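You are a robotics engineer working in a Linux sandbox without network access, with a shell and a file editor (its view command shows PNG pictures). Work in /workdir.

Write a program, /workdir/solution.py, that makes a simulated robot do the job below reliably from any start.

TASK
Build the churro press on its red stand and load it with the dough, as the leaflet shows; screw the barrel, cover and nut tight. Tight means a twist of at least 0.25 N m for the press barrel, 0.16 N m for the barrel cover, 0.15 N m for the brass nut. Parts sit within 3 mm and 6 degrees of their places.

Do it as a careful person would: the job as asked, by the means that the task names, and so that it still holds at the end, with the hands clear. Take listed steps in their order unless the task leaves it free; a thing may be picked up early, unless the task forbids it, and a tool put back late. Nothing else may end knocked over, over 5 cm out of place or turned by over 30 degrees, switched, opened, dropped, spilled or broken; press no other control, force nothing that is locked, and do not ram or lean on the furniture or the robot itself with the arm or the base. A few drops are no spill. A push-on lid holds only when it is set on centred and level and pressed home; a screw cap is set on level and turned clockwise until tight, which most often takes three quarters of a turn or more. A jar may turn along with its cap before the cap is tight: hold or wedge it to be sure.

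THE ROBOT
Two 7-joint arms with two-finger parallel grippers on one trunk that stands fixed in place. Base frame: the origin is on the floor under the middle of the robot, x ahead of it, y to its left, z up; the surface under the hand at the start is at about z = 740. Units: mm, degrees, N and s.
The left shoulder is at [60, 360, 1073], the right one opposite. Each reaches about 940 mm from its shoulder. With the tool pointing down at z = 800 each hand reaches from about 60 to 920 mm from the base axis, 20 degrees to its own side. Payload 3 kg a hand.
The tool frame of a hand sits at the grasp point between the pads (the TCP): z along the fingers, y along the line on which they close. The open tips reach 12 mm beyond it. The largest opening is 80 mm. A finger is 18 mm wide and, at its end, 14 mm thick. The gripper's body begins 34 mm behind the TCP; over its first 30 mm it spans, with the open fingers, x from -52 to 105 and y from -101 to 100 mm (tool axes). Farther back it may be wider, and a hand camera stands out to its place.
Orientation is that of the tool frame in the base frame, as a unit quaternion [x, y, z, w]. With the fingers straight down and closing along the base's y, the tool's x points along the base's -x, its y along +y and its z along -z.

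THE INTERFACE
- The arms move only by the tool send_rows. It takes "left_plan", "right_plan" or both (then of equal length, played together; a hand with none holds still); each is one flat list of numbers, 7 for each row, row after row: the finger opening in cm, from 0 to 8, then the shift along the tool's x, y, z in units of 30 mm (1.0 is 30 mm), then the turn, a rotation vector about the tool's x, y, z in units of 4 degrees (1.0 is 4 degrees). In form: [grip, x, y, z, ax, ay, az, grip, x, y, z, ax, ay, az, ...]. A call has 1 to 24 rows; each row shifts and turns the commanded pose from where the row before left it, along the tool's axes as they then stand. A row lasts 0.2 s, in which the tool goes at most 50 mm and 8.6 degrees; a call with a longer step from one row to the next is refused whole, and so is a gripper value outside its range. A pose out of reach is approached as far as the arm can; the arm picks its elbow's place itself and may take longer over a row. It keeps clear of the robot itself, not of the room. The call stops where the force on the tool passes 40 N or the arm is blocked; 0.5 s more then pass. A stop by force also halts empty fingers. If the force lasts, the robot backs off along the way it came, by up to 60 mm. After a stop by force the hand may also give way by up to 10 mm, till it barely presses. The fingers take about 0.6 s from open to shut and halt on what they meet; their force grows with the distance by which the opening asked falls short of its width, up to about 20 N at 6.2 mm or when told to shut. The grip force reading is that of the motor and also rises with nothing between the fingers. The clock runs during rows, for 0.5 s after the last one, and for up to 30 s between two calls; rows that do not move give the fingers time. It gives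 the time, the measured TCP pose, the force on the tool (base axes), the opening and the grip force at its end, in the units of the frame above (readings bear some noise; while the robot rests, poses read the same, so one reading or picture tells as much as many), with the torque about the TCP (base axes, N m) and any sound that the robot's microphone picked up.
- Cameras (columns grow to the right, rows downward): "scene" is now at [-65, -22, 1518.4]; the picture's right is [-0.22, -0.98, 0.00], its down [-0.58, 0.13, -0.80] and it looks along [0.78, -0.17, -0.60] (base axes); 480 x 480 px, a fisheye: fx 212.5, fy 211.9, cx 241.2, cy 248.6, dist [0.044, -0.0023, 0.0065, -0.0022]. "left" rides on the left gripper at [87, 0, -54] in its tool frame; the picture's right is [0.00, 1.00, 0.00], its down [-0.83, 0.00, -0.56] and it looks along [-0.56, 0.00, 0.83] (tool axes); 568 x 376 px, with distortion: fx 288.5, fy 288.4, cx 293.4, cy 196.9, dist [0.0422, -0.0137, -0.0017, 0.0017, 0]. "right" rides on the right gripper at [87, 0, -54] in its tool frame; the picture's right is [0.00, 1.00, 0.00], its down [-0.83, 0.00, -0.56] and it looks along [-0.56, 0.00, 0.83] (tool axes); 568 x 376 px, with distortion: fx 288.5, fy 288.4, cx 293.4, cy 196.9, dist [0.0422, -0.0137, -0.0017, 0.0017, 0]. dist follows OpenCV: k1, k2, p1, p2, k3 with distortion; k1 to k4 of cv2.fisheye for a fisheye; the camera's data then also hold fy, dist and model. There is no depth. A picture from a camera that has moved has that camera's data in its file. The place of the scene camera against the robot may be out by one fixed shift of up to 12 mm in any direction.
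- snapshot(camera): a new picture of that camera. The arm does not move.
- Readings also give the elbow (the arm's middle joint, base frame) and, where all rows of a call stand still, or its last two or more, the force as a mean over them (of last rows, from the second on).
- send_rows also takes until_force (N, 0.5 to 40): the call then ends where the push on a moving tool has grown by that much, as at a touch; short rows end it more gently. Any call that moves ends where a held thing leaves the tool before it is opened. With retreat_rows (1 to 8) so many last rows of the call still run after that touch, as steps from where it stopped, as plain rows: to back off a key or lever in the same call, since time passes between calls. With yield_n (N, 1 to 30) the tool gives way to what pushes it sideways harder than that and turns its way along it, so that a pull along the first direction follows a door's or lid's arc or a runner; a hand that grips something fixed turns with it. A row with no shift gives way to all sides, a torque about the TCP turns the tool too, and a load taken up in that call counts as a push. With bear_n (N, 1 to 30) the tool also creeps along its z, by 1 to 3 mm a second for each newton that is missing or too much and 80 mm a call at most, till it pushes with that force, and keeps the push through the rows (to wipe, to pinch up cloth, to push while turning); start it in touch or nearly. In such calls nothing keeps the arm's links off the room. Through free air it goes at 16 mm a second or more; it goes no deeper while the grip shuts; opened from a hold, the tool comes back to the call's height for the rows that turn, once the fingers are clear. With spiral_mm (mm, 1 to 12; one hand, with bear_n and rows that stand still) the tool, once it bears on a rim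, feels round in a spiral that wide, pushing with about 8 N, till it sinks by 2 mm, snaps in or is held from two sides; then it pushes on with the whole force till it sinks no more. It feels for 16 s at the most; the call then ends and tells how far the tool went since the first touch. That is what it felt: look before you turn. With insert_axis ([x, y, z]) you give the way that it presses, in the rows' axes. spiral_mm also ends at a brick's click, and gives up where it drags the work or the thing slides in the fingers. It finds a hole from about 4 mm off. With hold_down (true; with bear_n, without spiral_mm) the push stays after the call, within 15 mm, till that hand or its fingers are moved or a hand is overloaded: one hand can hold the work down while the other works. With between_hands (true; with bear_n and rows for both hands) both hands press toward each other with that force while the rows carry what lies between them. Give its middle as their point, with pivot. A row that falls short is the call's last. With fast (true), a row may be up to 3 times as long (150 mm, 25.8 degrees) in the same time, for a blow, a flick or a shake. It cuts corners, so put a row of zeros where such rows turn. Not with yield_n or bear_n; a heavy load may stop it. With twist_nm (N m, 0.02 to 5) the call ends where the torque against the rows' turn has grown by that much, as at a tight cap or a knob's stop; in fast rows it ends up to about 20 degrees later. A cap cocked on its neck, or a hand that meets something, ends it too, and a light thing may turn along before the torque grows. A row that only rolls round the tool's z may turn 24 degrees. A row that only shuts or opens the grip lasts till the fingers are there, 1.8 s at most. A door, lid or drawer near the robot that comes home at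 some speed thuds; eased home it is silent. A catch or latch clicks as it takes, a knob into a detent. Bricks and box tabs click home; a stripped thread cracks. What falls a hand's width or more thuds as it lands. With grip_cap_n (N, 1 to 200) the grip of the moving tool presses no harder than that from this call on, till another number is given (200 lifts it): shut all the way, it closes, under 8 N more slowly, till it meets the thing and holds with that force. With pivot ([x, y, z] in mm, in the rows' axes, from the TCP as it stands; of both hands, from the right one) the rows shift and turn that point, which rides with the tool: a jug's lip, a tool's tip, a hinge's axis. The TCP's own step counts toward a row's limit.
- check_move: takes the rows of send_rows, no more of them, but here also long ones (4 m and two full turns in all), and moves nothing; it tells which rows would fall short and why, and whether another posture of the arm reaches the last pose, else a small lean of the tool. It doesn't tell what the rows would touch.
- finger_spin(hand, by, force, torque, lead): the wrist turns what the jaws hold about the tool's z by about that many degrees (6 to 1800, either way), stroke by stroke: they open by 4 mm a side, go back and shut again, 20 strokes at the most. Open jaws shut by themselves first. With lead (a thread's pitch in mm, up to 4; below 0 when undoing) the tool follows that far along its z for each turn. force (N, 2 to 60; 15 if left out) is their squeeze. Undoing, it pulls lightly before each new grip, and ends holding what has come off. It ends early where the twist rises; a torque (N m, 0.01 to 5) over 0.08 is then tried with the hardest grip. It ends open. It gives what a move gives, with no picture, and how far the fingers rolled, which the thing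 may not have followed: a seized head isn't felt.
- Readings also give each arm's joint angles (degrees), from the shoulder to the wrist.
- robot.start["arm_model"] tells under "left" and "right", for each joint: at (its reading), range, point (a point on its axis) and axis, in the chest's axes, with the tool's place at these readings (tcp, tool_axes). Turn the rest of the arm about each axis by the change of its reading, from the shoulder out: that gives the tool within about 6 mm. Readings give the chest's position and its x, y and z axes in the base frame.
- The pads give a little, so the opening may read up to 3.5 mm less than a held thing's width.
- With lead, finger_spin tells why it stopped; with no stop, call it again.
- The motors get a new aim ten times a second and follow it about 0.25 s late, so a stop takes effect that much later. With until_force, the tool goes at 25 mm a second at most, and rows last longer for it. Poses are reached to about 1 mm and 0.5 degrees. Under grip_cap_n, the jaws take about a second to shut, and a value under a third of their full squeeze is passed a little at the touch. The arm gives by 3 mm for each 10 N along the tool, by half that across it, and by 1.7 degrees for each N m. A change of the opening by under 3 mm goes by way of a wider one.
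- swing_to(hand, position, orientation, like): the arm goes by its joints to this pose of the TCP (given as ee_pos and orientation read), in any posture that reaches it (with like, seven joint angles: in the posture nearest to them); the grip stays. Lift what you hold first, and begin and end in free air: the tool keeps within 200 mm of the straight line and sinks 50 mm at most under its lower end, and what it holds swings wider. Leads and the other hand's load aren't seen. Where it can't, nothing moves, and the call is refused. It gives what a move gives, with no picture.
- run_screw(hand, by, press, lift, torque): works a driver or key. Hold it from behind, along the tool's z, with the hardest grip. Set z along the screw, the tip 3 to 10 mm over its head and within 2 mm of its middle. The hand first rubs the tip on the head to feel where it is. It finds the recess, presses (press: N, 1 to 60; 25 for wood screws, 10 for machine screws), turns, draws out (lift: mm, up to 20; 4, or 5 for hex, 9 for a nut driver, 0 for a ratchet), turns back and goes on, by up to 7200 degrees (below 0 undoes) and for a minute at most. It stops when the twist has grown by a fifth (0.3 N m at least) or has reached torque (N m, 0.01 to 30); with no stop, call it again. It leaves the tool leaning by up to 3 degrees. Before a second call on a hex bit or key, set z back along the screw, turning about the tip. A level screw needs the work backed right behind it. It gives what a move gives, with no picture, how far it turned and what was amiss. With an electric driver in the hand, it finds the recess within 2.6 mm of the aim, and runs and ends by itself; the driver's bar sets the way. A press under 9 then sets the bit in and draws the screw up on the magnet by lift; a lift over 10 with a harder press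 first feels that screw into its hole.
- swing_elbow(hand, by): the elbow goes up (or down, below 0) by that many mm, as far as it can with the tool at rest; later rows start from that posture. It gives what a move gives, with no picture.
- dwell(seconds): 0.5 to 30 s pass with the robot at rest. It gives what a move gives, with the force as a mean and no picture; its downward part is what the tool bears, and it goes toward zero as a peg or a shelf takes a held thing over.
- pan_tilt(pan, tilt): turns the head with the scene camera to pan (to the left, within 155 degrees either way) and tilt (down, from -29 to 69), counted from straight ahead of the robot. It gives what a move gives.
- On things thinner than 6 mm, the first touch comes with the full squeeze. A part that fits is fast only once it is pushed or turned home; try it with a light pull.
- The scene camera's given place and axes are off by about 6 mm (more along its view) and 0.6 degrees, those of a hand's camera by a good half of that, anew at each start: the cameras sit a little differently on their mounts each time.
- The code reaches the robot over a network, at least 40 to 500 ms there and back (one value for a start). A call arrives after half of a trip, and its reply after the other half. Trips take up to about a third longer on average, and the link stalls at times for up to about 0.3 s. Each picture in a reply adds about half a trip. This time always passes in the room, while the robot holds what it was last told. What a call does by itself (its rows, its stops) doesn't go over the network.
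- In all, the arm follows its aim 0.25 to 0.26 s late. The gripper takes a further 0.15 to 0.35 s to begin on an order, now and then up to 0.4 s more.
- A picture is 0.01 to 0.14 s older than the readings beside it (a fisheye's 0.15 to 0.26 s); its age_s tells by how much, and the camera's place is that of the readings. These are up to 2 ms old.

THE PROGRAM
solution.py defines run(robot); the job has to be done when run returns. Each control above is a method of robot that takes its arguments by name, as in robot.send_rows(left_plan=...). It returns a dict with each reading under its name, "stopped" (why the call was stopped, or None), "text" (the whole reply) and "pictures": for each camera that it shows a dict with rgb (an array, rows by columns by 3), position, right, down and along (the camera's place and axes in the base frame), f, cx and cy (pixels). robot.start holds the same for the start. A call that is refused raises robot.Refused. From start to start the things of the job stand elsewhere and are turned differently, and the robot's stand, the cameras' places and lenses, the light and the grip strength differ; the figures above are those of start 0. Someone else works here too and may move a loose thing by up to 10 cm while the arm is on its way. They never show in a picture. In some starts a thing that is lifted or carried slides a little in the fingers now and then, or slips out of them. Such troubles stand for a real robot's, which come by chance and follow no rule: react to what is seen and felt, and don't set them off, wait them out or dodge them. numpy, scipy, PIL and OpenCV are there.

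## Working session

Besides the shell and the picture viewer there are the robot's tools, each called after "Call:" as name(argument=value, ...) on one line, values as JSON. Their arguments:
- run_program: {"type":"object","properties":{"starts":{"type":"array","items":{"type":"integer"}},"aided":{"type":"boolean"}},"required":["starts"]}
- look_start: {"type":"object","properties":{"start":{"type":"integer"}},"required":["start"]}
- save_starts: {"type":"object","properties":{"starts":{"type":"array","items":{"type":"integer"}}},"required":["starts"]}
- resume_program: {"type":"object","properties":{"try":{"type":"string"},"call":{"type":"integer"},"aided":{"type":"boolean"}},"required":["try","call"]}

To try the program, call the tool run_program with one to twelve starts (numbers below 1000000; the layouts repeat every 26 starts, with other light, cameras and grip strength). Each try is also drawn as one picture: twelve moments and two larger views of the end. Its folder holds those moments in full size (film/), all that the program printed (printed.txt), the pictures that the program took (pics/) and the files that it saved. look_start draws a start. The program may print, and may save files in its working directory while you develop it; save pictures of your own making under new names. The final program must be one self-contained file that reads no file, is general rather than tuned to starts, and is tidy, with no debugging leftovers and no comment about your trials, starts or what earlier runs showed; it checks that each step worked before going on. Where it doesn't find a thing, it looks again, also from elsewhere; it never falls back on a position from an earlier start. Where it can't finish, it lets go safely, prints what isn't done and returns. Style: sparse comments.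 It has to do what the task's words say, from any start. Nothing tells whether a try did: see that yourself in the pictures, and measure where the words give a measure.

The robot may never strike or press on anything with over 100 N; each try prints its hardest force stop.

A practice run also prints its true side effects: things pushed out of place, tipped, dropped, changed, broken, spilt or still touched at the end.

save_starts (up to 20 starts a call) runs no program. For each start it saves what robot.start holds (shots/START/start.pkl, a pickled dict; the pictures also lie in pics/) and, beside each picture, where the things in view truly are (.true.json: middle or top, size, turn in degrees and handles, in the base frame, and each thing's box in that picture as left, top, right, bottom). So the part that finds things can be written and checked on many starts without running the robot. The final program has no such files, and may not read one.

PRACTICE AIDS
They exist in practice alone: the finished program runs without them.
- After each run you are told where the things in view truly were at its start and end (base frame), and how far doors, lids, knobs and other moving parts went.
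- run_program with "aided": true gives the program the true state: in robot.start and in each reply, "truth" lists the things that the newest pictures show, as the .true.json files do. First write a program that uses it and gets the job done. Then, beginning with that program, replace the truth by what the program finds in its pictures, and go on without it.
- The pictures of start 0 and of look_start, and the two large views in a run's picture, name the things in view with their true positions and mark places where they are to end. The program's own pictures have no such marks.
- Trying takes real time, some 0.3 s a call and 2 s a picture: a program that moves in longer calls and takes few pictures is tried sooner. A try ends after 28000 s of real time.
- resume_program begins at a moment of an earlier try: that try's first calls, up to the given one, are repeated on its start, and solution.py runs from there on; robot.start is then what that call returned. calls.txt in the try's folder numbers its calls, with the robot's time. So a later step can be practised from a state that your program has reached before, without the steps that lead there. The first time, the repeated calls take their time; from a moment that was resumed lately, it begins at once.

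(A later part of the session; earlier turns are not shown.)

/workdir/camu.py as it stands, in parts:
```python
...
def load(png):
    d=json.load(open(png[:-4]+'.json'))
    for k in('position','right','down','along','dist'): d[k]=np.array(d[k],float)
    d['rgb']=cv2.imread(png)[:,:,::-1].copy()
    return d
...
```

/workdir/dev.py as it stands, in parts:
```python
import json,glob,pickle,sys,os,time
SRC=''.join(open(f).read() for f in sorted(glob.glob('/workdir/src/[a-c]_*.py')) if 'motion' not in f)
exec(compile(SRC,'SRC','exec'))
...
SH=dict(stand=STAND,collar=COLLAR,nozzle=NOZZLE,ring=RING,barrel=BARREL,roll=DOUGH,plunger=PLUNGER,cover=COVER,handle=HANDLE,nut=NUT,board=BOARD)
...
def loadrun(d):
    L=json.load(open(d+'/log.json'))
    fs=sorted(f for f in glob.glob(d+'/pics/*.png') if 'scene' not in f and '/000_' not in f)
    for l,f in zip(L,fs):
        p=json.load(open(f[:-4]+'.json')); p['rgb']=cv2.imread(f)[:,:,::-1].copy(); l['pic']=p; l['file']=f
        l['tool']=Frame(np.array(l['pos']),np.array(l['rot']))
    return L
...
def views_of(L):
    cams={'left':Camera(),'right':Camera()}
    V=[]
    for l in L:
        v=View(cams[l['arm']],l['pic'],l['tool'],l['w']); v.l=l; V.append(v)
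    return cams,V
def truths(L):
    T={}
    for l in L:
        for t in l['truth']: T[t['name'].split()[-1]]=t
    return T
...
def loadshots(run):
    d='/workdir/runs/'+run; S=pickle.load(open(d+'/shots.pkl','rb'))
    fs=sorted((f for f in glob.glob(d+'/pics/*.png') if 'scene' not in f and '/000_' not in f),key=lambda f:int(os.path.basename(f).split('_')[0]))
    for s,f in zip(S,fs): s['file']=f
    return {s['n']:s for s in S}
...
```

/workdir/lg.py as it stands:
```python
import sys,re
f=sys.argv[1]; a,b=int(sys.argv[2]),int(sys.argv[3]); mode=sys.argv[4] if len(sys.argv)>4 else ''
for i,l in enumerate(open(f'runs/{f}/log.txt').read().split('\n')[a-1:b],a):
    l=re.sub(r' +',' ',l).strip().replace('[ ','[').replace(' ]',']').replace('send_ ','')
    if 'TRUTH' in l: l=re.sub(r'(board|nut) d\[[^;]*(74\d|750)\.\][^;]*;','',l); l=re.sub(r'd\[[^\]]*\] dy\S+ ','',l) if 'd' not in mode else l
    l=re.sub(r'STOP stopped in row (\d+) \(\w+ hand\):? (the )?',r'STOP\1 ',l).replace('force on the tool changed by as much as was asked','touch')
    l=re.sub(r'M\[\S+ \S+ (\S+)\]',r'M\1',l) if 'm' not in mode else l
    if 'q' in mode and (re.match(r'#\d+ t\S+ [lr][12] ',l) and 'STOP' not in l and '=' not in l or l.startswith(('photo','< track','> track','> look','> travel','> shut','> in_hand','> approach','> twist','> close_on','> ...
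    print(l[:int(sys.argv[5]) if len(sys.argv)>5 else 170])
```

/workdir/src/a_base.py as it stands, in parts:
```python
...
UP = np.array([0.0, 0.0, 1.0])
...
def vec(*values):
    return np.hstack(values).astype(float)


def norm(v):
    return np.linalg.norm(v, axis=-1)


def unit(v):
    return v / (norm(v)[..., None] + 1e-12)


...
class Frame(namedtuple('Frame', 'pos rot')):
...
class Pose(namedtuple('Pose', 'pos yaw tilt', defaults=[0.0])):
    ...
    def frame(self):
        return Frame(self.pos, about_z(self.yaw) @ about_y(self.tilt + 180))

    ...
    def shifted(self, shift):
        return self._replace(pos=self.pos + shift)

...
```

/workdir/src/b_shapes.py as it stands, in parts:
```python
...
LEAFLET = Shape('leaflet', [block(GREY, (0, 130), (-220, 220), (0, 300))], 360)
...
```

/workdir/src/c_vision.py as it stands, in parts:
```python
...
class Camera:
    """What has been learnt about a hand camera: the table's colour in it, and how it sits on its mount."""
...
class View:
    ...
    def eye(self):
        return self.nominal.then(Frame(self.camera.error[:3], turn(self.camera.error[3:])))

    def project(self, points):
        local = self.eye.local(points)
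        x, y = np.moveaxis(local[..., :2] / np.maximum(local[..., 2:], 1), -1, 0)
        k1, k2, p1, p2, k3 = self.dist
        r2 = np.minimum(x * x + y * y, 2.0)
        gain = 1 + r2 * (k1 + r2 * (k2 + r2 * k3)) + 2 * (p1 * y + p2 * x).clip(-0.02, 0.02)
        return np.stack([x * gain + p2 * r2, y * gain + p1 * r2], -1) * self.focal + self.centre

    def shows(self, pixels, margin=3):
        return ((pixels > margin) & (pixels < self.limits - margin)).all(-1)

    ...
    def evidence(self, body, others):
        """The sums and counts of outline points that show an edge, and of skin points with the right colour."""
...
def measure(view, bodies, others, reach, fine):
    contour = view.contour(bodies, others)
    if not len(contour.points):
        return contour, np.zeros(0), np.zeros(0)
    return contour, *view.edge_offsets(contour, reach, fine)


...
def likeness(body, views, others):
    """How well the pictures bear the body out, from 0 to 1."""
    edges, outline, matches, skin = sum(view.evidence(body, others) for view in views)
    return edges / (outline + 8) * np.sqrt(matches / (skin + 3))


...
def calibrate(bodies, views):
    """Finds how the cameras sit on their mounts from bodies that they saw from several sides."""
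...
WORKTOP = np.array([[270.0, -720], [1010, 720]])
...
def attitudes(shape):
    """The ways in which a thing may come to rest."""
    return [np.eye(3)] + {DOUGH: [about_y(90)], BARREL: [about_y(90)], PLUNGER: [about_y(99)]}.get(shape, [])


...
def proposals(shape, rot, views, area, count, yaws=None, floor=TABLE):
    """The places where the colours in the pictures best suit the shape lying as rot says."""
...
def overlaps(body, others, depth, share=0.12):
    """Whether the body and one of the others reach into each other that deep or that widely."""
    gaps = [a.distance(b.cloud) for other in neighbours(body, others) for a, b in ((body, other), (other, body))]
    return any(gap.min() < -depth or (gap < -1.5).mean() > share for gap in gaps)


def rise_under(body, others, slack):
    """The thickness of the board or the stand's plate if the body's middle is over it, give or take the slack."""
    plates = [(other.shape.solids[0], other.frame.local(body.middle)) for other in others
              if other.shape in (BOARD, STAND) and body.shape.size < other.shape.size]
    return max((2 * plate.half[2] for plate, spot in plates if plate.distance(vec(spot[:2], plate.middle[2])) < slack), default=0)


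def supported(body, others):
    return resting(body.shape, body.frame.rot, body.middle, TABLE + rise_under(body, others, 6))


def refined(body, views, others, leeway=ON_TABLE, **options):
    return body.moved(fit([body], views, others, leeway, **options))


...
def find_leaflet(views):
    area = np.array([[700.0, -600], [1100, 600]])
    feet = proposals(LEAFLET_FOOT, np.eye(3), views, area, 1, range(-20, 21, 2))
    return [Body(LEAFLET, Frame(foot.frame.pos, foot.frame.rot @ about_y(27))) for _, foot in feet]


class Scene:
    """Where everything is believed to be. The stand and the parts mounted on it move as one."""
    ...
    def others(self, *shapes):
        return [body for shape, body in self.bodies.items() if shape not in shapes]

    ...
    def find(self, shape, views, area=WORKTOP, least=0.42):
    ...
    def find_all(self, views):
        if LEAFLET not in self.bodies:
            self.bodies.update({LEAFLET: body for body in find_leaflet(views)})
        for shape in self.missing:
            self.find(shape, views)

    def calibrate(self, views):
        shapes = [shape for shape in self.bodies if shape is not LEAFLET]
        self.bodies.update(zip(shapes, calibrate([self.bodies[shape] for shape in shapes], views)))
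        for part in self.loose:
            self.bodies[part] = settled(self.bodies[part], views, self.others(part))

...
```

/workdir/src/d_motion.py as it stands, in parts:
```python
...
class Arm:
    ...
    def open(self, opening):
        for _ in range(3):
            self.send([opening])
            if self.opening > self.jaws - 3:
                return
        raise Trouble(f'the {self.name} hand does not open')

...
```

Call:
run_program(starts=[5,11,16,6], aided=true)

```text
start 5: the program ran to its end; ended at 490 s after 255 calls; force stops 1, the hardest at 40 N; side effects: none; picture: runs/029_start5/film.png
truly, at the start (base frame, mm): press stand middle [752.0, 11.0, 772.0], turned -114.0 degrees; nozzle collar middle [563.0, 102.0, 753.0], turned -50.0 degrees; star nozzle middle [405.0, 120.0, 747.0], turned 24.0 degrees; sealing ring middle [678.0, 478.0, 743.0], turned 143.0 degrees; dough roll middle [478.0, 444.0, 769.0], turned 53.0 degrees; press plunger middle [771.0, -138.0, 808.0], turned 116.0 degrees; wooden handle middle [714.0, -285.0, 747.0], turned -59.0 degrees; press barrel middle [546.0, 293.0, 797.0], turned 64.0 degrees; barrel cover middle [512.0, -142.0, 752.0], turned 33.0 degrees; brass nut middle [656.0, -380.0, 750.0], turned 11.0 degrees; dough board middle [660.0, 320.0, 746.0], turned -90.0 degrees
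truly, at the end (base frame, mm): press stand middle [756.0, 13.0, 772.0], turned -114.0 degrees; nozzle collar middle [757.0, 13.0, 799.0], turned 66.0 degrees; star nozzle middle [757.0, 14.0, 815.0], turned 16.0 degrees; sealing ring middle [761.0, 16.0, 810.0], turned 144.0 degrees; dough roll middle [478.0, 444.0, 769.0], turned 53.0 degrees; press plunger middle [771.0, -138.0, 808.0], turned 116.0 degrees; wooden handle middle [714.0, -285.0, 747.0], turned -59.0 degrees; press barrel middle [546.0, 293.0, 797.0], turned 64.0 degrees; barrel cover middle [512.0, -142.0, 752.0], turned 33.0 degrees; brass nut middle [656.0, -380.0, 750.0], turned 11.0 degrees
DROP nozzle collar [-0.6  1.3  0. ]
nozzle collar: the nozzle collar slipped out of the fingers
DROP star nozzle [8.6 2.2 0. ]
star nozzle: the star nozzle slipped out of the fingers
DROP sealing ring [4.2 2.1 0. ]
sealing ring: the sealing ring slipped out of the fingers
sealing ring: the fingers closed on 46 mm instead of on the sealing ring
sealing ring: the fingers closed on 46 mm instead of on the sealing ring
sealing ring: the fingers closed on 46 mm instead of on the sealing ring
sealing ring: the fingers closed on 46 mm instead of on the sealing ring
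sealing ring: the right arm was held up: stopped in row 1 (right hand): the force on the tool passed its limit at 40 N (the readings are from after the stop); the commanded pose is now the measured one
gave up on this step: sealing ring. Not done: sealing ring, press barrel, dough, plunger, barrel cover, handle, brass nut
t=490 calls=255 cpu=72

start 11: the program ran to its end; ended at 487 s after 258 calls; force stops 0; side effects: none; picture: runs/029_start11/film.png
truly, at the start (base frame, mm): press stand middle [764.0, -207.0, 772.0], turned 146.0 degrees; nozzle collar middle [559.0, 376.0, 753.0], turned -159.0 degrees; star nozzle middle [724.0, -5.0, 747.0], turned -120.0 degrees; sealing ring middle [393.0, 156.0, 743.0], turned 112.0 degrees; dough roll middle [819.0, 372.0, 761.0], turned 0.0 degrees; press plunger middle [609.0, -208.0, 808.0], turned -13.0 degrees; wooden handle middle [476.0, -364.0, 747.0], turned -173.0 degrees; press barrel middle [521.0, 103.0, 797.0], turned -100.0 degrees; barrel cover middle [627.0, -34.0, 752.0], turned 48.0 degrees; brass nut middle [580.0, -501.0, 750.0], turned -4.0 degrees; dough board middle [796.0, 240.0, 746.0], turned -66.0 degrees
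truly, at the end (base frame, mm): press stand middle [768.0, -207.0, 772.0], turned 146.0 degrees; nozzle collar middle [769.0, -207.0, 799.0], turned 146.0 degrees; star nozzle middle [770.0, -208.0, 815.0], turned 142.0 degrees; sealing ring middle [774.0, -208.0, 810.0], turned 107.0 degrees; dough roll middle [819.0, 372.0, 761.0], turned 0.0 degrees; press plunger middle [609.0, -208.0, 808.0], turned -13.0 degrees; wooden handle middle [476.0, -364.0, 747.0], turned -173.0 degrees; press barrel middle [521.0, 103.0, 797.0], turned -100.0 degrees; barrel cover middle [627.0, -34.0, 752.0], turned 48.0 degrees; brass nut middle [580.0, -501.0, 750.0], turned -4.0 degrees
DROP nozzle collar [0.6 0.4 0. ]
nozzle collar: the nozzle collar slipped out of the fingers
DROP star nozzle [ 8.9 -6.5  0. ]
star nozzle: the star nozzle slipped out of the fingers
DROP sealing ring [4.7 1.1 0. ]
sealing ring: the sealing ring slipped out of the fingers
sealing ring: the fingers closed on 46 mm instead of on the sealing ring
sealing ring: the fingers closed on 46 mm instead of on the sealing ring
sealing ring: the fingers closed on 47 mm instead of on the sealing ring
sealing ring: the fingers closed on 47 mm instead of on the sealing ring
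sealing ring: the fingers closed on 46 mm instead of on the sealing ring
gave up on this step: sealing ring. Not done: sealing ring, press barrel, dough, plunger, barrel cover, handle, brass nut
t=487 calls=258 cpu=72

start 16: the program ran to its end; ended at 1102 s after 524 calls; force stops 0; side effects: none; picture: runs/029_start16/film.png
truly, at the start (base frame, mm): press stand middle [586.0, 45.0, 772.0], turned -96.0 degrees; nozzle collar middle [406.0, 27.0, 753.0], turned 69.0 degrees; star nozzle middle [482.0, 447.0, 747.0], turned 21.0 degrees; sealing ring middle [528.0, 246.0, 743.0], turned -47.0 degrees; dough roll middle [704.0, 166.0, 761.0], turned -169.0 degrees; press plunger middle [470.0, -342.0, 808.0], turned -94.0 degrees; wooden handle middle [582.0, -327.0, 747.0], turned -86.0 degrees; press barrel middle [742.0, -19.0, 797.0], turned 136.0 degrees; barrel cover middle [596.0, -168.0, 752.0], turned -29.0 degrees; brass nut middle [498.0, -179.0, 750.0], turned 47.0 degrees; dough board middle [662.0, 296.0, 746.0], turned -109.0 degrees
truly, at the end (base frame, mm): press stand middle [586.0, 45.0, 772.0], turned -96.0 degrees; nozzle collar middle [558.0, 47.0, 769.0], turned 84.0 degrees; star nozzle middle [482.0, 447.0, 747.0], turned 21.0 degrees; sealing ring middle [528.0, 246.0, 743.0], turned -47.0 degrees; dough roll middle [704.0, 166.0, 761.0], turned -169.0 degrees; press plunger middle [470.0, -342.0, 808.0], turned -94.0 degrees; wooden handle middle [582.0, -327.0, 747.0], turned -86.0 degrees; press barrel middle [742.0, -19.0, 797.0], turned 136.0 degrees; barrel cover middle [596.0, -168.0, 752.0], turned -29.0 degrees; brass nut middle [498.0, -179.0, 750.0], turned 47.0 degrees
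DROP nozzle collar [-4.  -1.2  0. ]
nozzle collar: the nozzle collar slipped out of the fingers
nozzle collar: not found: nozzle collar
nozzle collar: not found: nozzle collar
nozzle collar: not found: nozzle collar
nozzle collar: not found: nozzle collar
nozzle collar: not found: nozzle collar
gave up on this step: nozzle collar. Not done: nozzle collar, star nozzle, sealing ring, press barrel, dough, plunger, barrel cover, handle, brass nut
t=1102 calls=524 cpu=115

start 6: the program ran to its end; ended at 856 s after 447 calls; force stops 0; side effects: none; picture: runs/029_start6/film.png
truly, at the start (base frame, mm): press stand middle [759.0, 73.0, 772.0], turned 177.0 degrees; nozzle collar middle [476.0, 244.0, 753.0], turned 24.0 degrees; star nozzle middle [481.0, 11.0, 747.0], turned -157.0 degrees; sealing ring middle [472.0, 382.0, 743.0], turned 54.0 degrees; dough roll middle [603.0, 441.0, 769.0], turned 65.0 degrees; press plunger middle [765.0, -62.0, 808.0], turned 69.0 degrees; wooden handle middle [580.0, -239.0, 747.0], turned -166.0 degrees; press barrel middle [825.0, 376.0, 797.0], turned 169.0 degrees; barrel cover middle [564.0, 0.0, 752.0], turned -114.0 degrees; brass nut middle [711.0, -289.0, 750.0], turned 42.0 degrees; dough board middle [710.0, 320.0, 746.0], turned -90.0 degrees
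truly, at the end (base frame, mm): press stand middle [759.0, 73.0, 772.0], turned 177.0 degrees; nozzle collar middle [757.0, 29.0, 769.0], turned 179.0 degrees; star nozzle middle [481.0, 11.0, 747.0], turned -157.0 degrees; sealing ring middle [472.0, 382.0, 743.0], turned 54.0 degrees; dough roll middle [603.0, 441.0, 769.0], turned 65.0 degrees; press plunger middle [765.0, -62.0, 808.0], turned 69.0 degrees; wooden handle middle [580.0, -239.0, 747.0], turned -166.0 degrees; press barrel middle [825.0, 376.0, 797.0], turned 169.0 degrees; barrel cover middle [564.0, 0.0, 752.0], turned -114.0 degrees; brass nut middle [711.0, -289.0, 750.0], turned 42.0 degrees
nozzle collar: the plunger is not where it was
DROP nozzle collar [ 2.4 -3.1  0. ]
nozzle collar: the nozzle collar slipped out of the fingers
nozzle collar: not found: nozzle collar
nozzle collar: not found: nozzle collar
nozzle collar: not found: nozzle collar
nozzle collar: not found: nozzle collar
gave up on this step: nozzle collar. Not done: nozzle collar, star nozzle, sealing ring, press barrel, dough, plunger, barrel cover, handle, brass nut
t=855 calls=447 cpu=118
```

```bash
cd /workdir && n=$(grep -n "> step sealing" runs/029_start5/log.txt | head -1 | cut -d: -f1); python lg.py 029_start5 $((n+25)) $((n+130)) "" 200 | grep -v "^[<>] \(track\|travel\|look\|shut\|regrip\)" | grep -v "^#.*swing"; cat sv.py
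```

```text
TRUTH nozzle T[752. 9. 815.] y17 t0; 
< approach Move(0.1 left ([752.2 10. 811.6] y-120.0 t0.0) o72 None)
#157 t297.8 l1 ([756.4 12.1 855.] y-120.0 t0.0) F[0.1 0.6 -0.1] M0.00 w57.5
#158 t299.1 l1 ([757.2 12.4 855.1] y-120.0 t0.0) F[0.6 0.2 1.] M0.03 w64.3
#159 t300.7 dwell l ([757.2 12.4 855.1] y-120.0 t0.0) F[0. 0.1 0.5] M0.03 w64.3 r ([449.6 -519.9 1100.] y0.1 t-0.1) F[0. -0.5 0.2] M0.01 w79.8 seconds=1
#160 t302.1 l4 ([756.1 12.4 879.1] y-120.0 t0.0) F[-1.1 -0.1 -0.4] M0.01 w64.3
#161 t303.4 l1 ([756.1 12.4 879.2] y-120.0 t0.0) F[0.6 0.1 -0.6] M0.03 w0.0
! mount the sealing ring slipped out of the fingers
! step the sealing ring slipped out of the fingers
> recover sealing ring
> free_hands
> at_press [756.4 12.1 880.6]
< at_press True
> let_go left 13 862
#162 t304.9 l1 ([756.1 12.4 879.2] y-120.0 t0.0) F[-1.1 0.4 -1.3] M0.02 w13.0
#163 t305.9 l2 ([756.1 12.4 885.1] y-120.0 t0.0) F[0. -0.4 0.4] M0.00 w13.0
> inspect sealing ring
> photographs left [([751.9 9.6 887.] y73.1 t0.0) ([751.9 9.6 887.] y-26.9 t0.0) ([751.9 9.6 887.] y-126.9 t0.0)]
#164 t311.3 l24 ([751.3 10.6 888.3] y55.4 t0.1) F[0.2 -0.2 0.1] M-0.04 w79.6
#165 t312.6 l4 ([750.9 9.9 888.2] y73.3 t0.2) F[-0.6 0.3 -0.5] M-0.01 w79.6
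photo #168 left j [25. 55. 4. 61. -3. 64. 102.]
#169 t318.9 l16 ([751.6 9.4 886.8] y-26.7 t0.0) F[0.3 0. -0.1] M-0.03 w79.6
photo #171 left j [24. 55. 5. 61. -4. 64. 2.]
#172 t324.0 l16 ([751.4 9.8 887.2] y-127.0 t0.2) F[0.5 0.1 -1.] M-0.01 w79.6
photo #174 left j [24. 55. 6. 61. -5. 64. -98.]
> find_on_press sealing ring []
< inspect False
TRUTH nozzle T[752. 9. 815.] y17 t0; ring T[756. 12. 810.] y142 t18; 
> step sealing ring
> mount sealing ring
> take sealing ring
> approach sealing ring
#175 t331.4 l11 ([755.4 11.4 855.7] y-59.9 t0.1) F[-1.1 0.5 0.2] M-0.03 w79.6
photo #176 left j [29. 58. -4. 60. 4. 62. -35.]
TRUTH nozzle T[752. 9. 815.] y17 t0; ring T[756. 12. 810.] y142 t18; 
< approach Move(0.8 left ([755.3 11.2 820.4] y-60.0 t0.0) o80 None)
> close_on Move(0.8 left ([755.3 11.2 820.4] y-60.0 t0.0) o80 None) <sealing ring [755.7 11.5 809.8] y-0 l17.8>
#177 t333.1 l1 ([755.4 11.4 855.6] y-59.9 t0.1) F[-0.1 -0.3 0.5] M-0.01 w79.6
#178 t335.2 l8 ([756.6 11.8 820.6] y-59.9 t0.1) F[0.5 0.1 0.1] M0.01 w79.6 until_force=7
#179 t336.9 l1 ([753.5 9.8 820.4] y-60.0 t0.2) F[-5.7 -2.4 1.6] M0.06 w46.2
! shut the fingers closed on 46 mm instead of on the sealing ring
! close_on the fingers closed on 46 mm instead of on the sealing ring
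! take the fingers closed on 46 mm instead of on the sealing ring
! mount the fingers closed on 46 mm instead of on the sealing ring
! step the fingers closed on 46 mm instead of on the sealing ring
> recover sealing ring
> free_hands
> at_press [755.3 11.2 820.4]
< at_press True
> let_go left 59.2 862
#180 t338.5 l1 ([753.4 9.8 820.3] y-60.0 t0.2) F[0.6 -0.1 -0.9] M-0.01 w59.3
#181 t340.1 l5 ([754.4 11.2 862.] y-60.0 t0.1) F[1.1 0.1 0.1] M0.00 w59.3
> at_press [755.7 11.5 809.8]
< at_press True
> inspect sealing ring
> photographs left [([751.8 9.5 887.] y73.1 t0.0) ([751.8 9.5 887.] y-26.9 t0.0) ([751.8 9.5 887.] y-126.9 t0.0)]
#182 t344.6 l20 ([751.3 9.4 887.2] y73.2 t0.1) F[-0.3 0.7 -0.2] M-0.03 w80.0
photo #184 left j [29. 55. -4. 61. 3. 64. 99.]
#185 t349.9 l16 ([752. 10. 888.] y-26.8 t-0.1) F[0.8 -0.2 0.1] M0.01 w80.0
photo #187 left j [24. 55. 5. 61. -5. 64. 2.]
#188 t354.8 l16 ([751.8 9.8 886.3] y-126.6 t0.3) F[0.4 -0.2 -0.3] M0.01 w80.0
photo #190 left j [24. 55. 6. 61. -5. 64. -98.]
> find_on_press sealing ring []
< inspect False
TRUTH collar T[753. 11. 799.] y66 t0; nozzle T[753. 11. 815.] y17 t0; ring T[758. 13. 810.] y142 t18; 
> step sealing ring
> mount sealing ring
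> take sealing ring
> approach sealing ring
#191 t361.8 l12 ([757.3 11.6 857.5] y-60.1 t-12.1) F[1.2 0. -0.4] M-0.01 w80.0
photo #193 left j [19. 52. 8. 75. 1. 44. -36.]
TRUTH collar T[753. 11. 799.] y66 t0; nozzle T[753. 11. 815.] y17 t0; ring T[758. 13. 810.] y142 t18; 
< approach Move(0.8 left ([757.2 12.6 822.7] y-60.0 t-12.0) o80 None)
> close_on Move(0.8 left ([757.2 12.6 822.7] y-60.0 t-12.0) o80 None) <sealing ring [757.6 12.8 810.4] y68 l17.8>
#194 t364.2 l1 ([757. 12.7 857.5] y-60.1 t-12.1) F[-0.2 0.7 0.1] M0.01 w80.0
#195 t366.4 l8 ([757.7 11.5 821.9] y-60.1 t-12.1) F[0.5 -0.3 0.4] M0.05 w80.0 until_force=7
from dev import *
run=sys.argv[1]; S=loadshots(run); ims=[]
for n in sys.argv[2:]:
    raw=n.endswith('r'); s=S[int(n.rstrip('r'))]; v,sc=shotview(s)
    im=draw(v,[] if raw else [b for b in sc.bodies.values() if b.shape is not LEAFLET],k=1.3); cv2.putText(im,n,(5,20),0,0.7,(0,0,255),2); ims.append(im)
if len(ims)%2 and len(ims)>1: ims.append(ims[0]*0)
cv2.imwrite('/workdir/view.png',np.vstack([np.hstack(ims[i:i+2]) for i in range(0,len(ims),2)]))
```

```bash
cd /workdir && for r in 029_start16 029_start6; do grep -n "inspect\|find\|TRUTH\|photo #\|survey\|not where\|track " runs/$r/log.txt | sed 's/  */ /g' | cut -c1-220 | awk -F: '$1>95' | head -60; echo; done
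```

```text
100: photo #47 left j [ 32. 20. 10. 140. -11. 20. 76.]
101: > track nozzle collar 
102: < track True
103: TRUTH roll d[-0. -0.5 0.5] dy0 T[704. 166. 761.] y-169 t90; plunger d[ -0. 64.8 -53.5] dy0 T[ 470. -342. 808.] y-94 t0;
117: photo #54 left j [ 26. 29. 6. 114. -5. 38. 73.]
120: TRUTH roll d[-0. -0.5 0.5] dy0 T[704. 166. 761.] y-169 t90; plunger d[ -0. 64.8 -53.5] dy0 T[ 470. -342. 808.] y-94 t0;
136: > inspect nozzle collar
140: photo #63 left j [ 30. 26. 1. 113. -1. 41. 100.]
144: photo #66 left j [ 24. 26. 7. 113. -5. 41. 3.]
148: photo #69 left j [ 23. 26. 8. 113. -6. 41. -97.]
151: > find_on_press nozzle collar [ ]
154: < inspect False
155: TRUTH roll d[-0. -0.5 0.5] dy0 T[704. 166. 761.] y-169 t90; plunger d[ -0. 64.8 -53.5] dy0 T[ 470. -342. 808.] y-94 t0;
156: > survey
161: photo #72 left j [ -7. -22. -3. 132. -4. 85. -9.]
165: photo #75 left j [ 20. -13. 8. 124. 9. 83. 26.]
169: photo #78 left j [19. 19. 6. 91. -2. 70. 50.]
173: photo #81 left j [ -8. 14. -2. 99. 0. 67. -45.]
179: photo #85 right j [-13. -22. 2. 132. -2. 84. -10.]
183: photo #88 right j [ 23. -13. 6. 124. 8. 83. 26.]
187: photo #91 right j [21. 19. 4. 92. -2. 69. 50.]
191: photo #94 right j [ -6. 14. -4. 99. 1. 67. -46.]
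192: > find nozzle collar [ ]
193: < find False
199: photo #98 left j [ 7. -38. -1. 152. 8. 72. 53.]
202: photo #100 left j [ 27. 12. 9. 98. -6. 90. -13.]
206: photo #103 left j [ 12. 21. 5. 88. -12. 74. -69.]
210: photo #106 left j [-14. 18. -4. 93. 7. 82. 20.]
217: photo #111 right j [ 8. -38. -2. 152. 8. 72. 54.]
221: photo #114 right j [ 28. 12. 7. 98. -6. 90. -13.]
225: photo #117 right j [ 14. 21. 4. 88. -11. 74. -69.]
229: photo #120 right j [-11. 19. -7. 93. 8. 83. 20.]
230: > find nozzle collar [ ]
231: < find False
237: photo #124 left j [ -8. -40. 7. 166. -15. 64. -56.]
242: photo #128 left j [ 29. -22. 6. 143. 32. 57. 87.]
246: photo #131 left j [ 9. 26. 13. 84. 20. 66. 93.]
250: photo #134 left j [ -4. 44. 2. 56. -2. 101. -2.]
256: photo #138 right j [ -2. -41. -0. 166. -20. 66. -52.]
261: photo #142 right j [ 34. -22. 2. 144. 30. 56. 89.]
265: photo #145 right j [ 9. 27. 13. 84. 20. 67. 93.]
269: photo #148 right j [ -2. 43. -1. 56. -0. 101. -3.]
270: > find nozzle collar [ ]
271: < find False
272: ! survey not found: nozzle collar
273: TRUTH roll d[-0. -0.5 0.5] dy0 T[704. 166. 761.] y-169 t90; plunger d[ -0. 64.8 -53.5] dy0 T[ 470. -342. 808.] y-94 t0;
282: > inspect nozzle collar
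287: photo #153 right j [ 29. 34. 9. 100. -7. 46. -96.]
291: photo #156 right j [ 31. 34. 8. 100. -6. 46. 4.]
295: photo #159 right j [ 31. 34. 7. 100. -6. 46. 104.]
297: > find stand [] [[ 311.2 -229.5]
299: < find False
301: > find_on_press nozzle collar [ ]
304: < inspect False
305: TRUTH roll d[-0. -0.5 0.5] dy0 T[704. 166. 761.] y-169 t90; plunger d[ -0. 64.8 -53.5] dy0 T[ 470. -342. 808.] y-94 t0;
306: > survey
313: photo #164 left j [ -9. -22. -2. 132. -3. 85. -10.]
317: photo #167 left j [ 22. -13. 6. 124. 8. 83. 26.]
321: photo #170 left j [21. 19. 4. 91. -2. 70. 50.]
325: photo #173 left j [ -7. 14. -4. 99. 1. 68. -46.]

96: < find True
97: TRUTH stand d[ 2.8 -8.2 -0.5] dy1 T[759. 73. 772.] y177 t0; collar d[ 2.4 -6.9 0. ] dy-1 T[476. 244. 753.] y24 t0; nozzle d[ 0.7 -9.1 0. ] dy0 T[481. 11. 747.] y-157 t0; ring d[ 2.3 -8.1 0. ] dy0 T[472. 382. 743.] y5
101: ! travel the right hand finds no clear way
103: ! travel the right hand finds no clear way
105: ! travel the right hand finds no clear way
111: photo #52 left j [ 19. 48. 5. 69. -4. 63. -108.]
115: photo #55 left j [ 20. 48. 4. 69. -3. 63. -18.]
119: photo #58 left j [20. 48. 3. 70. -3. 62. 71.]
121:TRUTH stand d[ 0.6 -1.5 -0.5] dy0 T[759. 73. 772.] y177 t0; collar d[ 1. -1.4 0. ] dy0 T[476. 244. 753.] y24 t0; plunger d[-257.2 265.9 -53.5] dy0 T[765. -62. 808.] y69 t0; barrel d[ 1.5 -1.3 0. ] dy0 T[825. 376. 797
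134: photo #62 right j [20. 56. 28. 81. 21. 53. 69.]
135: > track plunger 
136: > find plunger [] [[270. -37.9]
138: < find False
139: < track False
140: ! look the plunger is not where it was
141: TRUTH stand d[ 0.6 -1.5 -0.5] dy0 T[759. 73. 772.] y177 t0; collar d[ 1. -1.4 0. ] dy0 T[476. 244. 753.] y24 t0; barrel d[ 1.5 -1.3 0. ] dy0 T[825. 376. 797.] y169 t0;
142: ! approach the plunger is not where it was
143: ! take the plunger is not where it was
144: ! set_aside the plunger is not where it was
145: ! free the plunger is not where it was
146: ! mount the plunger is not where it was
147:! step the plunger is not where it was
157: > survey
163: photo #68 left j [ -4. -22. -6. 132. -5. 85. -8.]
167: photo #71 left j [ 23. -13. 6. 124. 8. 83. 26.]
170: photo #73 left j [21. 19. 4. 91. -1. 70. 50.]
173: photo #75 left j [ -6. 14. -4. 99. 1. 67. -46.]
179: photo #79 right j [-13. -22. 2. 132. -2. 84. -11.]
183: photo #82 right j [ 22. -13. 6. 124. 8. 83. 26.]
186: photo #84 right j [20. 19. 4. 92. -1. 69. 50.]
189: photo #86 right j [ -7. 14. -4. 99. 1. 67. -46.]
190: > find plunger [ ]
191: < find True
192: TRUTH stand d[ 0.6 -1.5 -0.5] dy0 T[759. 73. 772.] y177 t0; collar d[ 1. -1.4 0. ] dy0 T[476. 244. 753.] y24 t0; plunger d[ 0.8 -1.7 -0.2] dy0 T[765. -62. 808.] y69 t0; barrel d[ 1.5 -1.3 0. ] dy0 T[825. 376. 797.] 
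205: photo #92 left j [ 12. 15. 3. 149. -3. 16. -153.]
206: > track nozzle collar 
207: < track True
208: TRUTH stand d[ 0.6 -1.5 -0.5] dy0 T[759. 73. 772.] y177 t0; plunger d[ 0.8 -1.7 -0.2] dy0 T[765. -62. 808.] y69 t0; barrel d[ 1.5 -1.3 0. ] dy0 T[825. 376. 797.] y169 t0; nut d[ 0.8 -1.1 -1. ] dy0 T[ 711. -289. 750.
222: photo #99 left j [23. 53. -1. 70. 1. 57. 4.]
225: TRUTH stand d[ 0.7 -1.6 -0.5] dy0 T[759. 73. 772.] y177 t0; plunger d[ 0.8 -1.7 -0.2] dy0 T[765. -62. 808.] y69 t0; barrel d[ 1.5 -1.3 0. ] dy0 T[825. 376. 797.] y169 t0; nut d[ 0.8 -1.1 -1. ] dy0 T[ 711. -289. 750.
241: > inspect nozzle collar
246: photo #109 left j [ 21. 51. 3. 70. -3. 59. 101.]
250: photo #112 left j [20. 51. 4. 70. -4. 59. 2.]
254: photo #115 left j [ 19. 51. 5. 70. -4. 59. -98.]
257: > find_on_press nozzle collar [ ]
260: < inspect False
261: TRUTH plunger d[ 0.8 -1.7 -0.2] dy0 T[765. -62. 808.] y69 t0; barrel d[ 1.5 -1.3 0. ] dy0 T[825. 376. 797.] y169 t0; nut d[ 0.8 -1.1 -1. ] dy0 T[ 711. -289. 750.] y42 t0;
262: > survey
267: photo #118 left j [ -8. -22. -2. 132. -4. 85. -9.]
271: photo #121 left j [ 23. -13. 6. 124. 8. 83. 26.]
274: photo #123 left j [21. 19. 4. 92. -1. 70. 50.]
278: photo #126 left j [ -6. 14. -4. 99. 1. 67. -46.]
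284: photo #130 right j [ -9. -22. -1. 132. -3. 85. -9.]
288: photo #133 right j [ 22. -13. 7. 124. 8. 83. 26.]
291: photo #135 right j [20. 19. 5. 91. -2. 70. 50.]
295: photo #138 right j [ -7. 14. -3. 99. 1. 67. -46.]
296: > find nozzle collar [ ]
297: < find False
303: photo #142 left j [ 8. -38. -2. 152. 8. 71. 54.]
306: photo #144 left j [ 29. 12. 7. 98. -6. 90. -13.]
```

```bash
cd /workdir && export OMP_NUM_THREADS=1 OPENBLAS_NUM_THREADS=1 && python sv.py 029_start16 63r 69r && cp view.png v1.png && python sv.py 029_start6 109r 115r && python -c "
import cv2,numpy as np
cv2.imwrite('/workdir/view.png',np.vstack([cv2.imread('/workdir/v1.png'),cv2.imread('/workdir/view.png')]))"; ls t_*.py; ls runs | grep -c "^0\(19\|20\)"
```

```text
t_acc.py
t_cal.py
t_close.py
t_col.py
t_col2.py
t_dbg.py
t_det.py
t_det2.py
t_hand.py
t_ik.py
t_ik2.py
t_ik3.py
t_in.py
t_moved.py
t_noz.py
t_perch.py
t_plan.py
t_sharp.py
t_slide.py
t_track.py
t_wind.py
22
```

View /workdir/view.png

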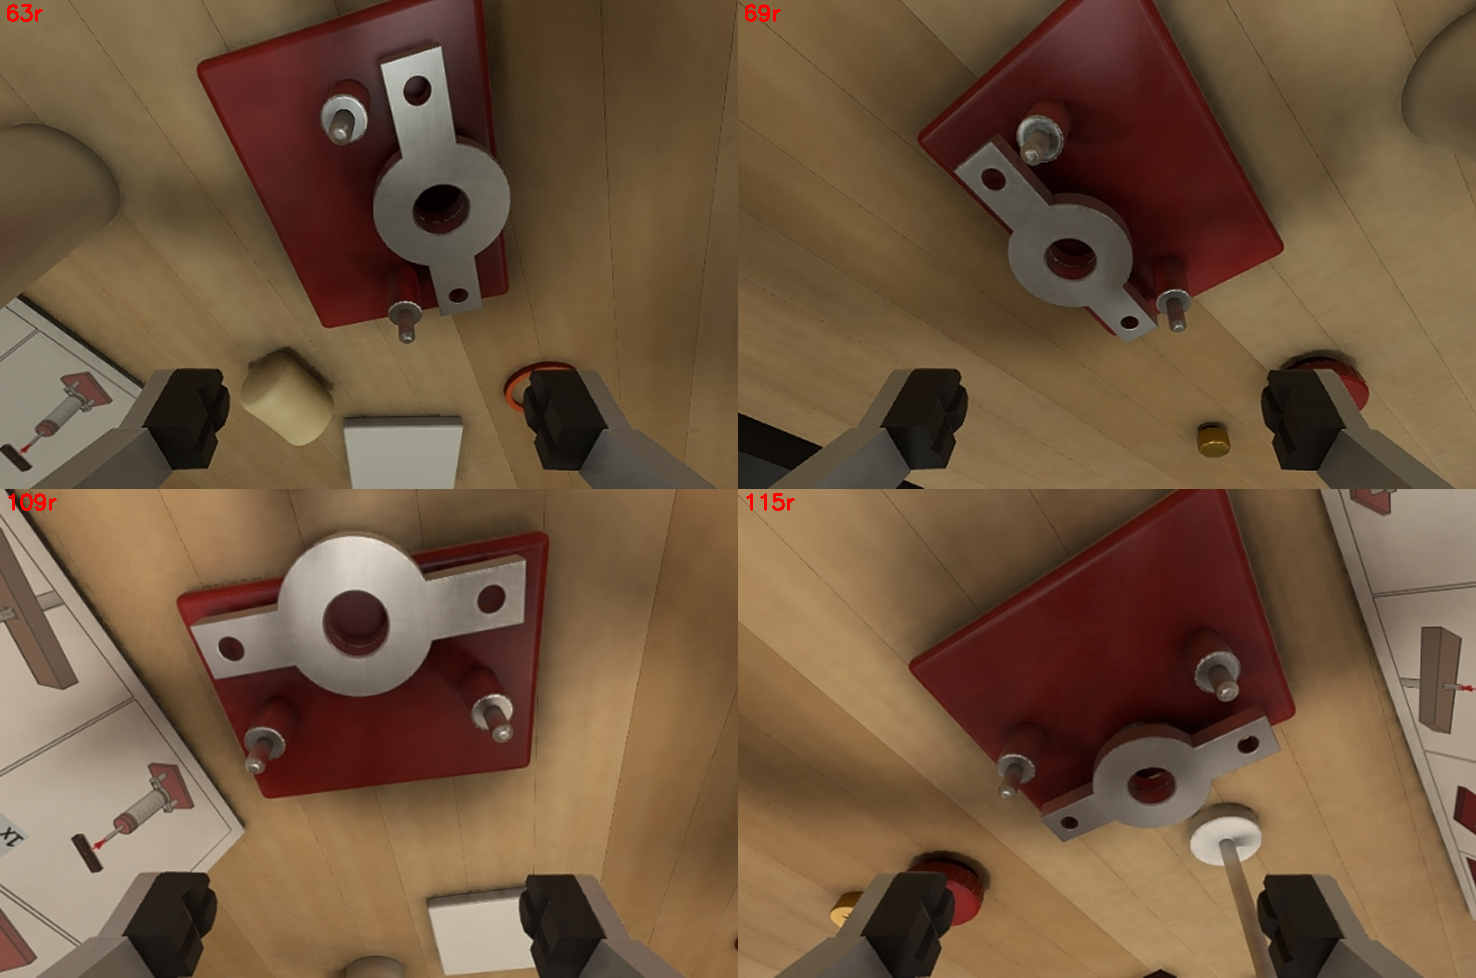

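```bash
cd /workdir && export OMP_NUM_THREADS=1 OPENBLAS_NUM_THREADS=1 && cat > t_find.py <<'EOF'
from dev import *
def survey_of(run,first=0,n=8):
    if os.path.exists(f'runs/{run}/log.json'):
        L=loadrun('runs/'+run)[:n]; cams,V=views_of(L); return V,truths(L)
    S=list(loadshots(run).values()); S=S[first:][:n]; cams={'left':Camera(),'right':Camera()}; V=[]; T={}
    for s in S:
        f=s['file']; p=json.load(open(f[:-4]+'.json')); p['rgb']=cv2.imread(f)[:,:,::-1].copy()
        v=View(cams[s['arm']],p,Frame(*s['tool']),s['w']); v.l=dict(pic=p); V.append(v)
        for t in s['truth']: T[t['name'].split()[-1]]=t
    return V,T
if __name__=='__main__':
  for run in sys.argv[1:]:
    first=-8 if run.endswith('e') else 0; run=run.rstrip('e')
    V,T=survey_of(run,first); sc=Scene(); t0=time.time(); sc.find_all(V)
    if not sc.missing or 1: sc.calibrate(V)
    out=[]
    for k,sh in SH.items():
        if k not in T: out.append(k+' (not in view%s)'%(' FOUND' if sh in sc.bodies else '')); continue
        if sh not in sc.bodies: out.append(k+' MISSING t%.0f %s'%(T[k]['tilt'],T[k]['centre'])); continue
        b=sc.bodies[sh]; d=b.middle-T[k]['centre']
        if norm(d[:2])>12 or abs(d[2])>3: out.append('%s WRONG d%s lean %.0f/%.0f'%(k,d.round(),b.frame.lean,T[k]['tilt']))
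    print(run,first,*out,'%.0fs'%(time.time()-t0),flush=True)
EOF
R=$(ls runs | grep "^0\(19\|20\|24\|28\|29\)"); echo $R | tr ' ' '\n' | xargs -P2 -n3 python t_find.py | sort
```

```text
019_start26 0 20s
019_start27 0 nut MISSING t0 [362.0, -198.0, 750.0] 19s
019_start28 0 stand MISSING t0 [487.0, -185.0, 772.0] barrel MISSING t0 [748.0, -189.0, 797.0] roll MISSING t0 [540.0, -44.0, 769.0] 15s
019_start29 0 stand MISSING t0 [532.0, -123.0, 772.0] 18s
019_start30 0 plunger WRONG d[-112.  775.  -54.] lean 99/0 18s
019_start31 0 collar MISSING t0 [563.0, 102.0, 753.0] nut MISSING t0 [656.0, -380.0, 750.0] 18s
019_start32 0 20s
019_start33 0 23s
019_start34 0 22s
019_start35 0 19s
019_start36 0 plunger WRONG d[ 27. -45. -54.] lean 99/0 handle MISSING t0 [611.0, -343.0, 747.0] 20s
019_start37 0 23s
020_start38 0 29s
020_start41 0 roll WRONG d[ 5.  0. -4.] lean 0/15 24s
020_start42 0 roll WRONG d[-193.  547.    1.] lean 90/90 20s
020_start44 0 25s
020_start45 0 24s
020_start46 0 19s
020_start47 0 plunger WRONG d[ 57.  23. -54.] lean 99/0 20s
020_start48 0 22s
020_start49 0 23s
020_start51 0 stand MISSING t0 [661.0, -92.0, 772.0] 22s
024_start12 0 24s
024_start15 0 ring MISSING t0 [666.0, 477.0, 743.0] roll WRONG d[ 4. -1. -4.] lean 0/15 plunger MISSING t0 [767.0, -94.0, 808.0] 22s
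024_start2 0 collar MISSING t0 [664.0, 4.0, 753.0] 21s
024_start20 0 roll WRONG d[-254.  364.  -19.] lean 90/0 board MISSING t0 [775.0, 306.0, 746.0] 20s
024_start24 0 23s
024_start5 0 21s
028_start0 0 21s
028_start13 0 23s
028_start17 0 26s
028_start3 0 26s
028_start7 0 29s
028_start9 0 24s
029_start11 0 29s
029_start16 0 plunger WRONG d[ -5.  65. -54.] lean 99/0 29s
029_start5 0 25s
029_start6 0 plunger MISSING t0 [765.0, -62.0, 808.0] cover MISSING t0 [564.0, 0.0, 752.0] 15s
```

```bash
cd /workdir && export OMP_NUM_THREADS=1 OPENBLAS_NUM_THREADS=1 && sed -i "s#glob.glob('/workdir/src/\[a-c\]_\*.py')#glob.glob('/workdir/'+os.environ.get('SRC','src')+'/[a-c]_*.py')#" dev.py && head -3 dev.py && SRC=src_028 bash -c "echo 019_start27 019_start28 019_start29 019_start30 019_start31 019_start36 020_start42 020_start47 020_start51 024_start15 024_start2 024_start20 029_start16 029_start6 | tr ' ' '\n' | xargs -P2 -n2 python t_find.py | sort"
```

```text
import json,glob,pickle,sys,os,time
SRC=''.join(open(f).read() for f in sorted(glob.glob('/workdir/'+os.environ.get('SRC','src')+'/[a-c]_*.py')) if 'motion' not in f)
exec(compile(SRC,'SRC','exec'))
019_start27 0 nut MISSING t0 [362.0, -198.0, 750.0] 14s
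019_start28 0 stand MISSING t0 [487.0, -185.0, 772.0] barrel MISSING t0 [748.0, -189.0, 797.0] roll MISSING t0 [540.0, -44.0, 769.0] 13s
019_start29 0 stand MISSING t0 [532.0, -123.0, 772.0] 13s
019_start30 0 plunger WRONG d[-112.  775.  -54.] lean 99/0 15s
019_start31 0 collar MISSING t0 [563.0, 102.0, 753.0] nut MISSING t0 [656.0, -380.0, 750.0] 15s
019_start36 0 plunger WRONG d[ 27. -45. -54.] lean 99/0 handle MISSING t0 [611.0, -343.0, 747.0] 14s
020_start42 0 roll WRONG d[-193.  547.    1.] lean 90/90 16s
020_start47 0 plunger WRONG d[ 57.  23. -54.] lean 99/0 15s
020_start51 0 stand MISSING t0 [661.0, -92.0, 772.0] 15s
024_start15 0 ring MISSING t0 [666.0, 477.0, 743.0] roll WRONG d[ 4. -1. -4.] lean 0/15 plunger MISSING t0 [767.0, -94.0, 808.0] 16s
024_start2 0 collar MISSING t0 [664.0, 4.0, 753.0] 15s
024_start20 0 roll MISSING t0 [765.0, 348.0, 781.0] handle MISSING t0 [834.0, -52.0, 747.0] board MISSING t0 [775.0, 306.0, 746.0] 16s
029_start16 0 plunger WRONG d[ -4.  65. -54.] lean 99/0 15s
029_start6 0 plunger MISSING t0 [765.0, -62.0, 808.0] cover MISSING t0 [564.0, 0.0, 752.0] 14s
```

```bash
cd /workdir && export OMP_NUM_THREADS=1 OPENBLAS_NUM_THREADS=1 && cat > t_find2.py <<'EOF'
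from t_find import *
import dev
def cands(shape, views, others, area):
    out=[]
    for k,rot in enumerate(attitudes(shape)):
        candidates = []
        for score, body in proposals(shape, rot, views, area, 15):
            seen = [view for view in views if view.shows(view.project(body.middle), -20)]
            sight = sum((unit(view.eye.pos - body.middle) for view in seen), 1e-3 * UP)
            levels = [body.shifted(sight / sight[2] * rise) for rise in {0, rise_under(body, others, 25)}]
            candidates += [(score, level, seen) for level in levels if seen and not overlaps(level, others, 10, 0.2)]
        for rank,(score, body, seen) in enumerate(candidates[:4]):
            body = supported(refined(body, seen, others, rough=(12, 8, 5), fine=(3, 2)), others)
            if overlaps(body, others, 8): continue
            e=sum(v.evidence(body,others) for v in seen); tr=np.concatenate([measure(v,[body],others,1.5,True)[2] for v in seen])
            out.append(dict(rot=k,rank=rank,score=score,rel=score/candidates[0][0],L=likeness(body,seen,others),C=tr.sum()/(len(tr)+8),ev=e,n=len(seen),body=body))
    return out
for run in sys.argv[1:]:
    first=-8 if run.endswith('e') else 0; name=run; run=run.rstrip('e')
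    V,T=survey_of(run,first); sc=Scene()
    att=dev.attitudes; dev.attitudes=lambda s:[np.eye(3)]
    for sh in sc.missing: sc.find(sh,V,least=0.25)
    dev.attitudes=att
    sc.calibrate(V); nfirst=len(sc.bodies)
    sc=Scene(); sc.bodies.update({LEAFLET: b for b in find_leaflet(V)}); R=[]
    for sh in sc.missing:
        k=[k for k in SH if SH[k] is sh][0]; cs=cands(sh,V,sc.others(),WORKTOP)
        for c in cs:
            d=c['body'].middle-T[k]['centre'] if k in T else vec(99,99,99)
            c.update(run=name,k=k,ok=bool(norm(d[:2])<12 and abs(d[2])<5.5),d=d,tilt=T.get(k,{}).get('tilt'))
        good=[c for c in cs if c['ok']]
        if good: sc.bodies[sh]=max(good,key=lambda c:c['L'])['body']
        for c in cs: c['body']=tuple(c['body'].frame)
        R.append((name,k,cs))
    pickle.dump(R,open(f'/tmp/c_{name}.pkl','wb')); print(name,nfirst,end='; ',flush=True)
EOF
R=$(ls runs | grep "^0\(19\|20\|24\|28\|29\)"); echo $R $(ls runs | grep "^028" | sed 's/$/e/') | tr ' ' '\n' | xargs -P2 -n4 python t_find2.py; cat > t_find3.py <<'EOF'
import pickle,glob,numpy as np
np.set_printoptions(precision=2,suppress=True,linewidth=200)
R=[r for f in sorted(glob.glob('/tmp/c_*.pkl')) for r in pickle.load(open(f,'rb'))]
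for k in 'stand board barrel collar cover handle plunger ring roll nozzle nut'.split():
    rs=[r for r in R if r[1]==k]
    good=[max((c for c in cs if c['ok']),key=lambda c:c['L']+c['C']) for _,_,cs in rs if any(c['ok'] for c in cs)]
    bad=[c for _,_,cs in rs for c in cs if not c['ok']]
    f=lambda c:'%s r%d s%.2f L%.2f C%.2f'%(c['run'][1:3]+'_'+c['run'][9:],c['rot'],c['score'],c['L'],c['C'])
    print(k,len(good),'/',len(rs),'none:',[n for n,_,cs in rs if not any(c['ok'] for c in cs)])
    print('  good med L%.2f C%.2f'%(np.median([c['L'] for c in good]),np.median([c['C'] for c in good])),' | '.join(map(f,sorted(good,key=lambda c:c['L']+c['C'])[:4])))
    print('  bad ',' | '.join(f(c)+' d%.0f'%np.linalg.norm(c['d']) for c in sorted(bad,key=lambda c:-c['L']-c['C'])[:4]))
EOF
echo; python t_find3.py
```

```text
019_start30 11; 019_start26 11; 019_start31 11; 019_start27 11; 019_start28 11; 019_start32 11; 019_start29 11; 019_start33 11; 019_start34 11; 020_start38 11; 020_start41 11; 019_start35 11; 019_start36 11; 020_start42 11; 020_start44 10; 019_start37 11; 020_start45 11; 020_start49 11; 020_start46 11; 020_start51 11; 020_start47 11; 024_start12 11; 020_start48 11; 024_start15 11; 024_start2 11; 028_start0 11; 024_start20 11; 028_start13 11; 024_start24 11; 028_start17 11; 024_start5 11; 028_start3 11; 
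Still running in the background as job /tmp/bash_jobs.1000/2ce88128f744 (pid 6788).
```

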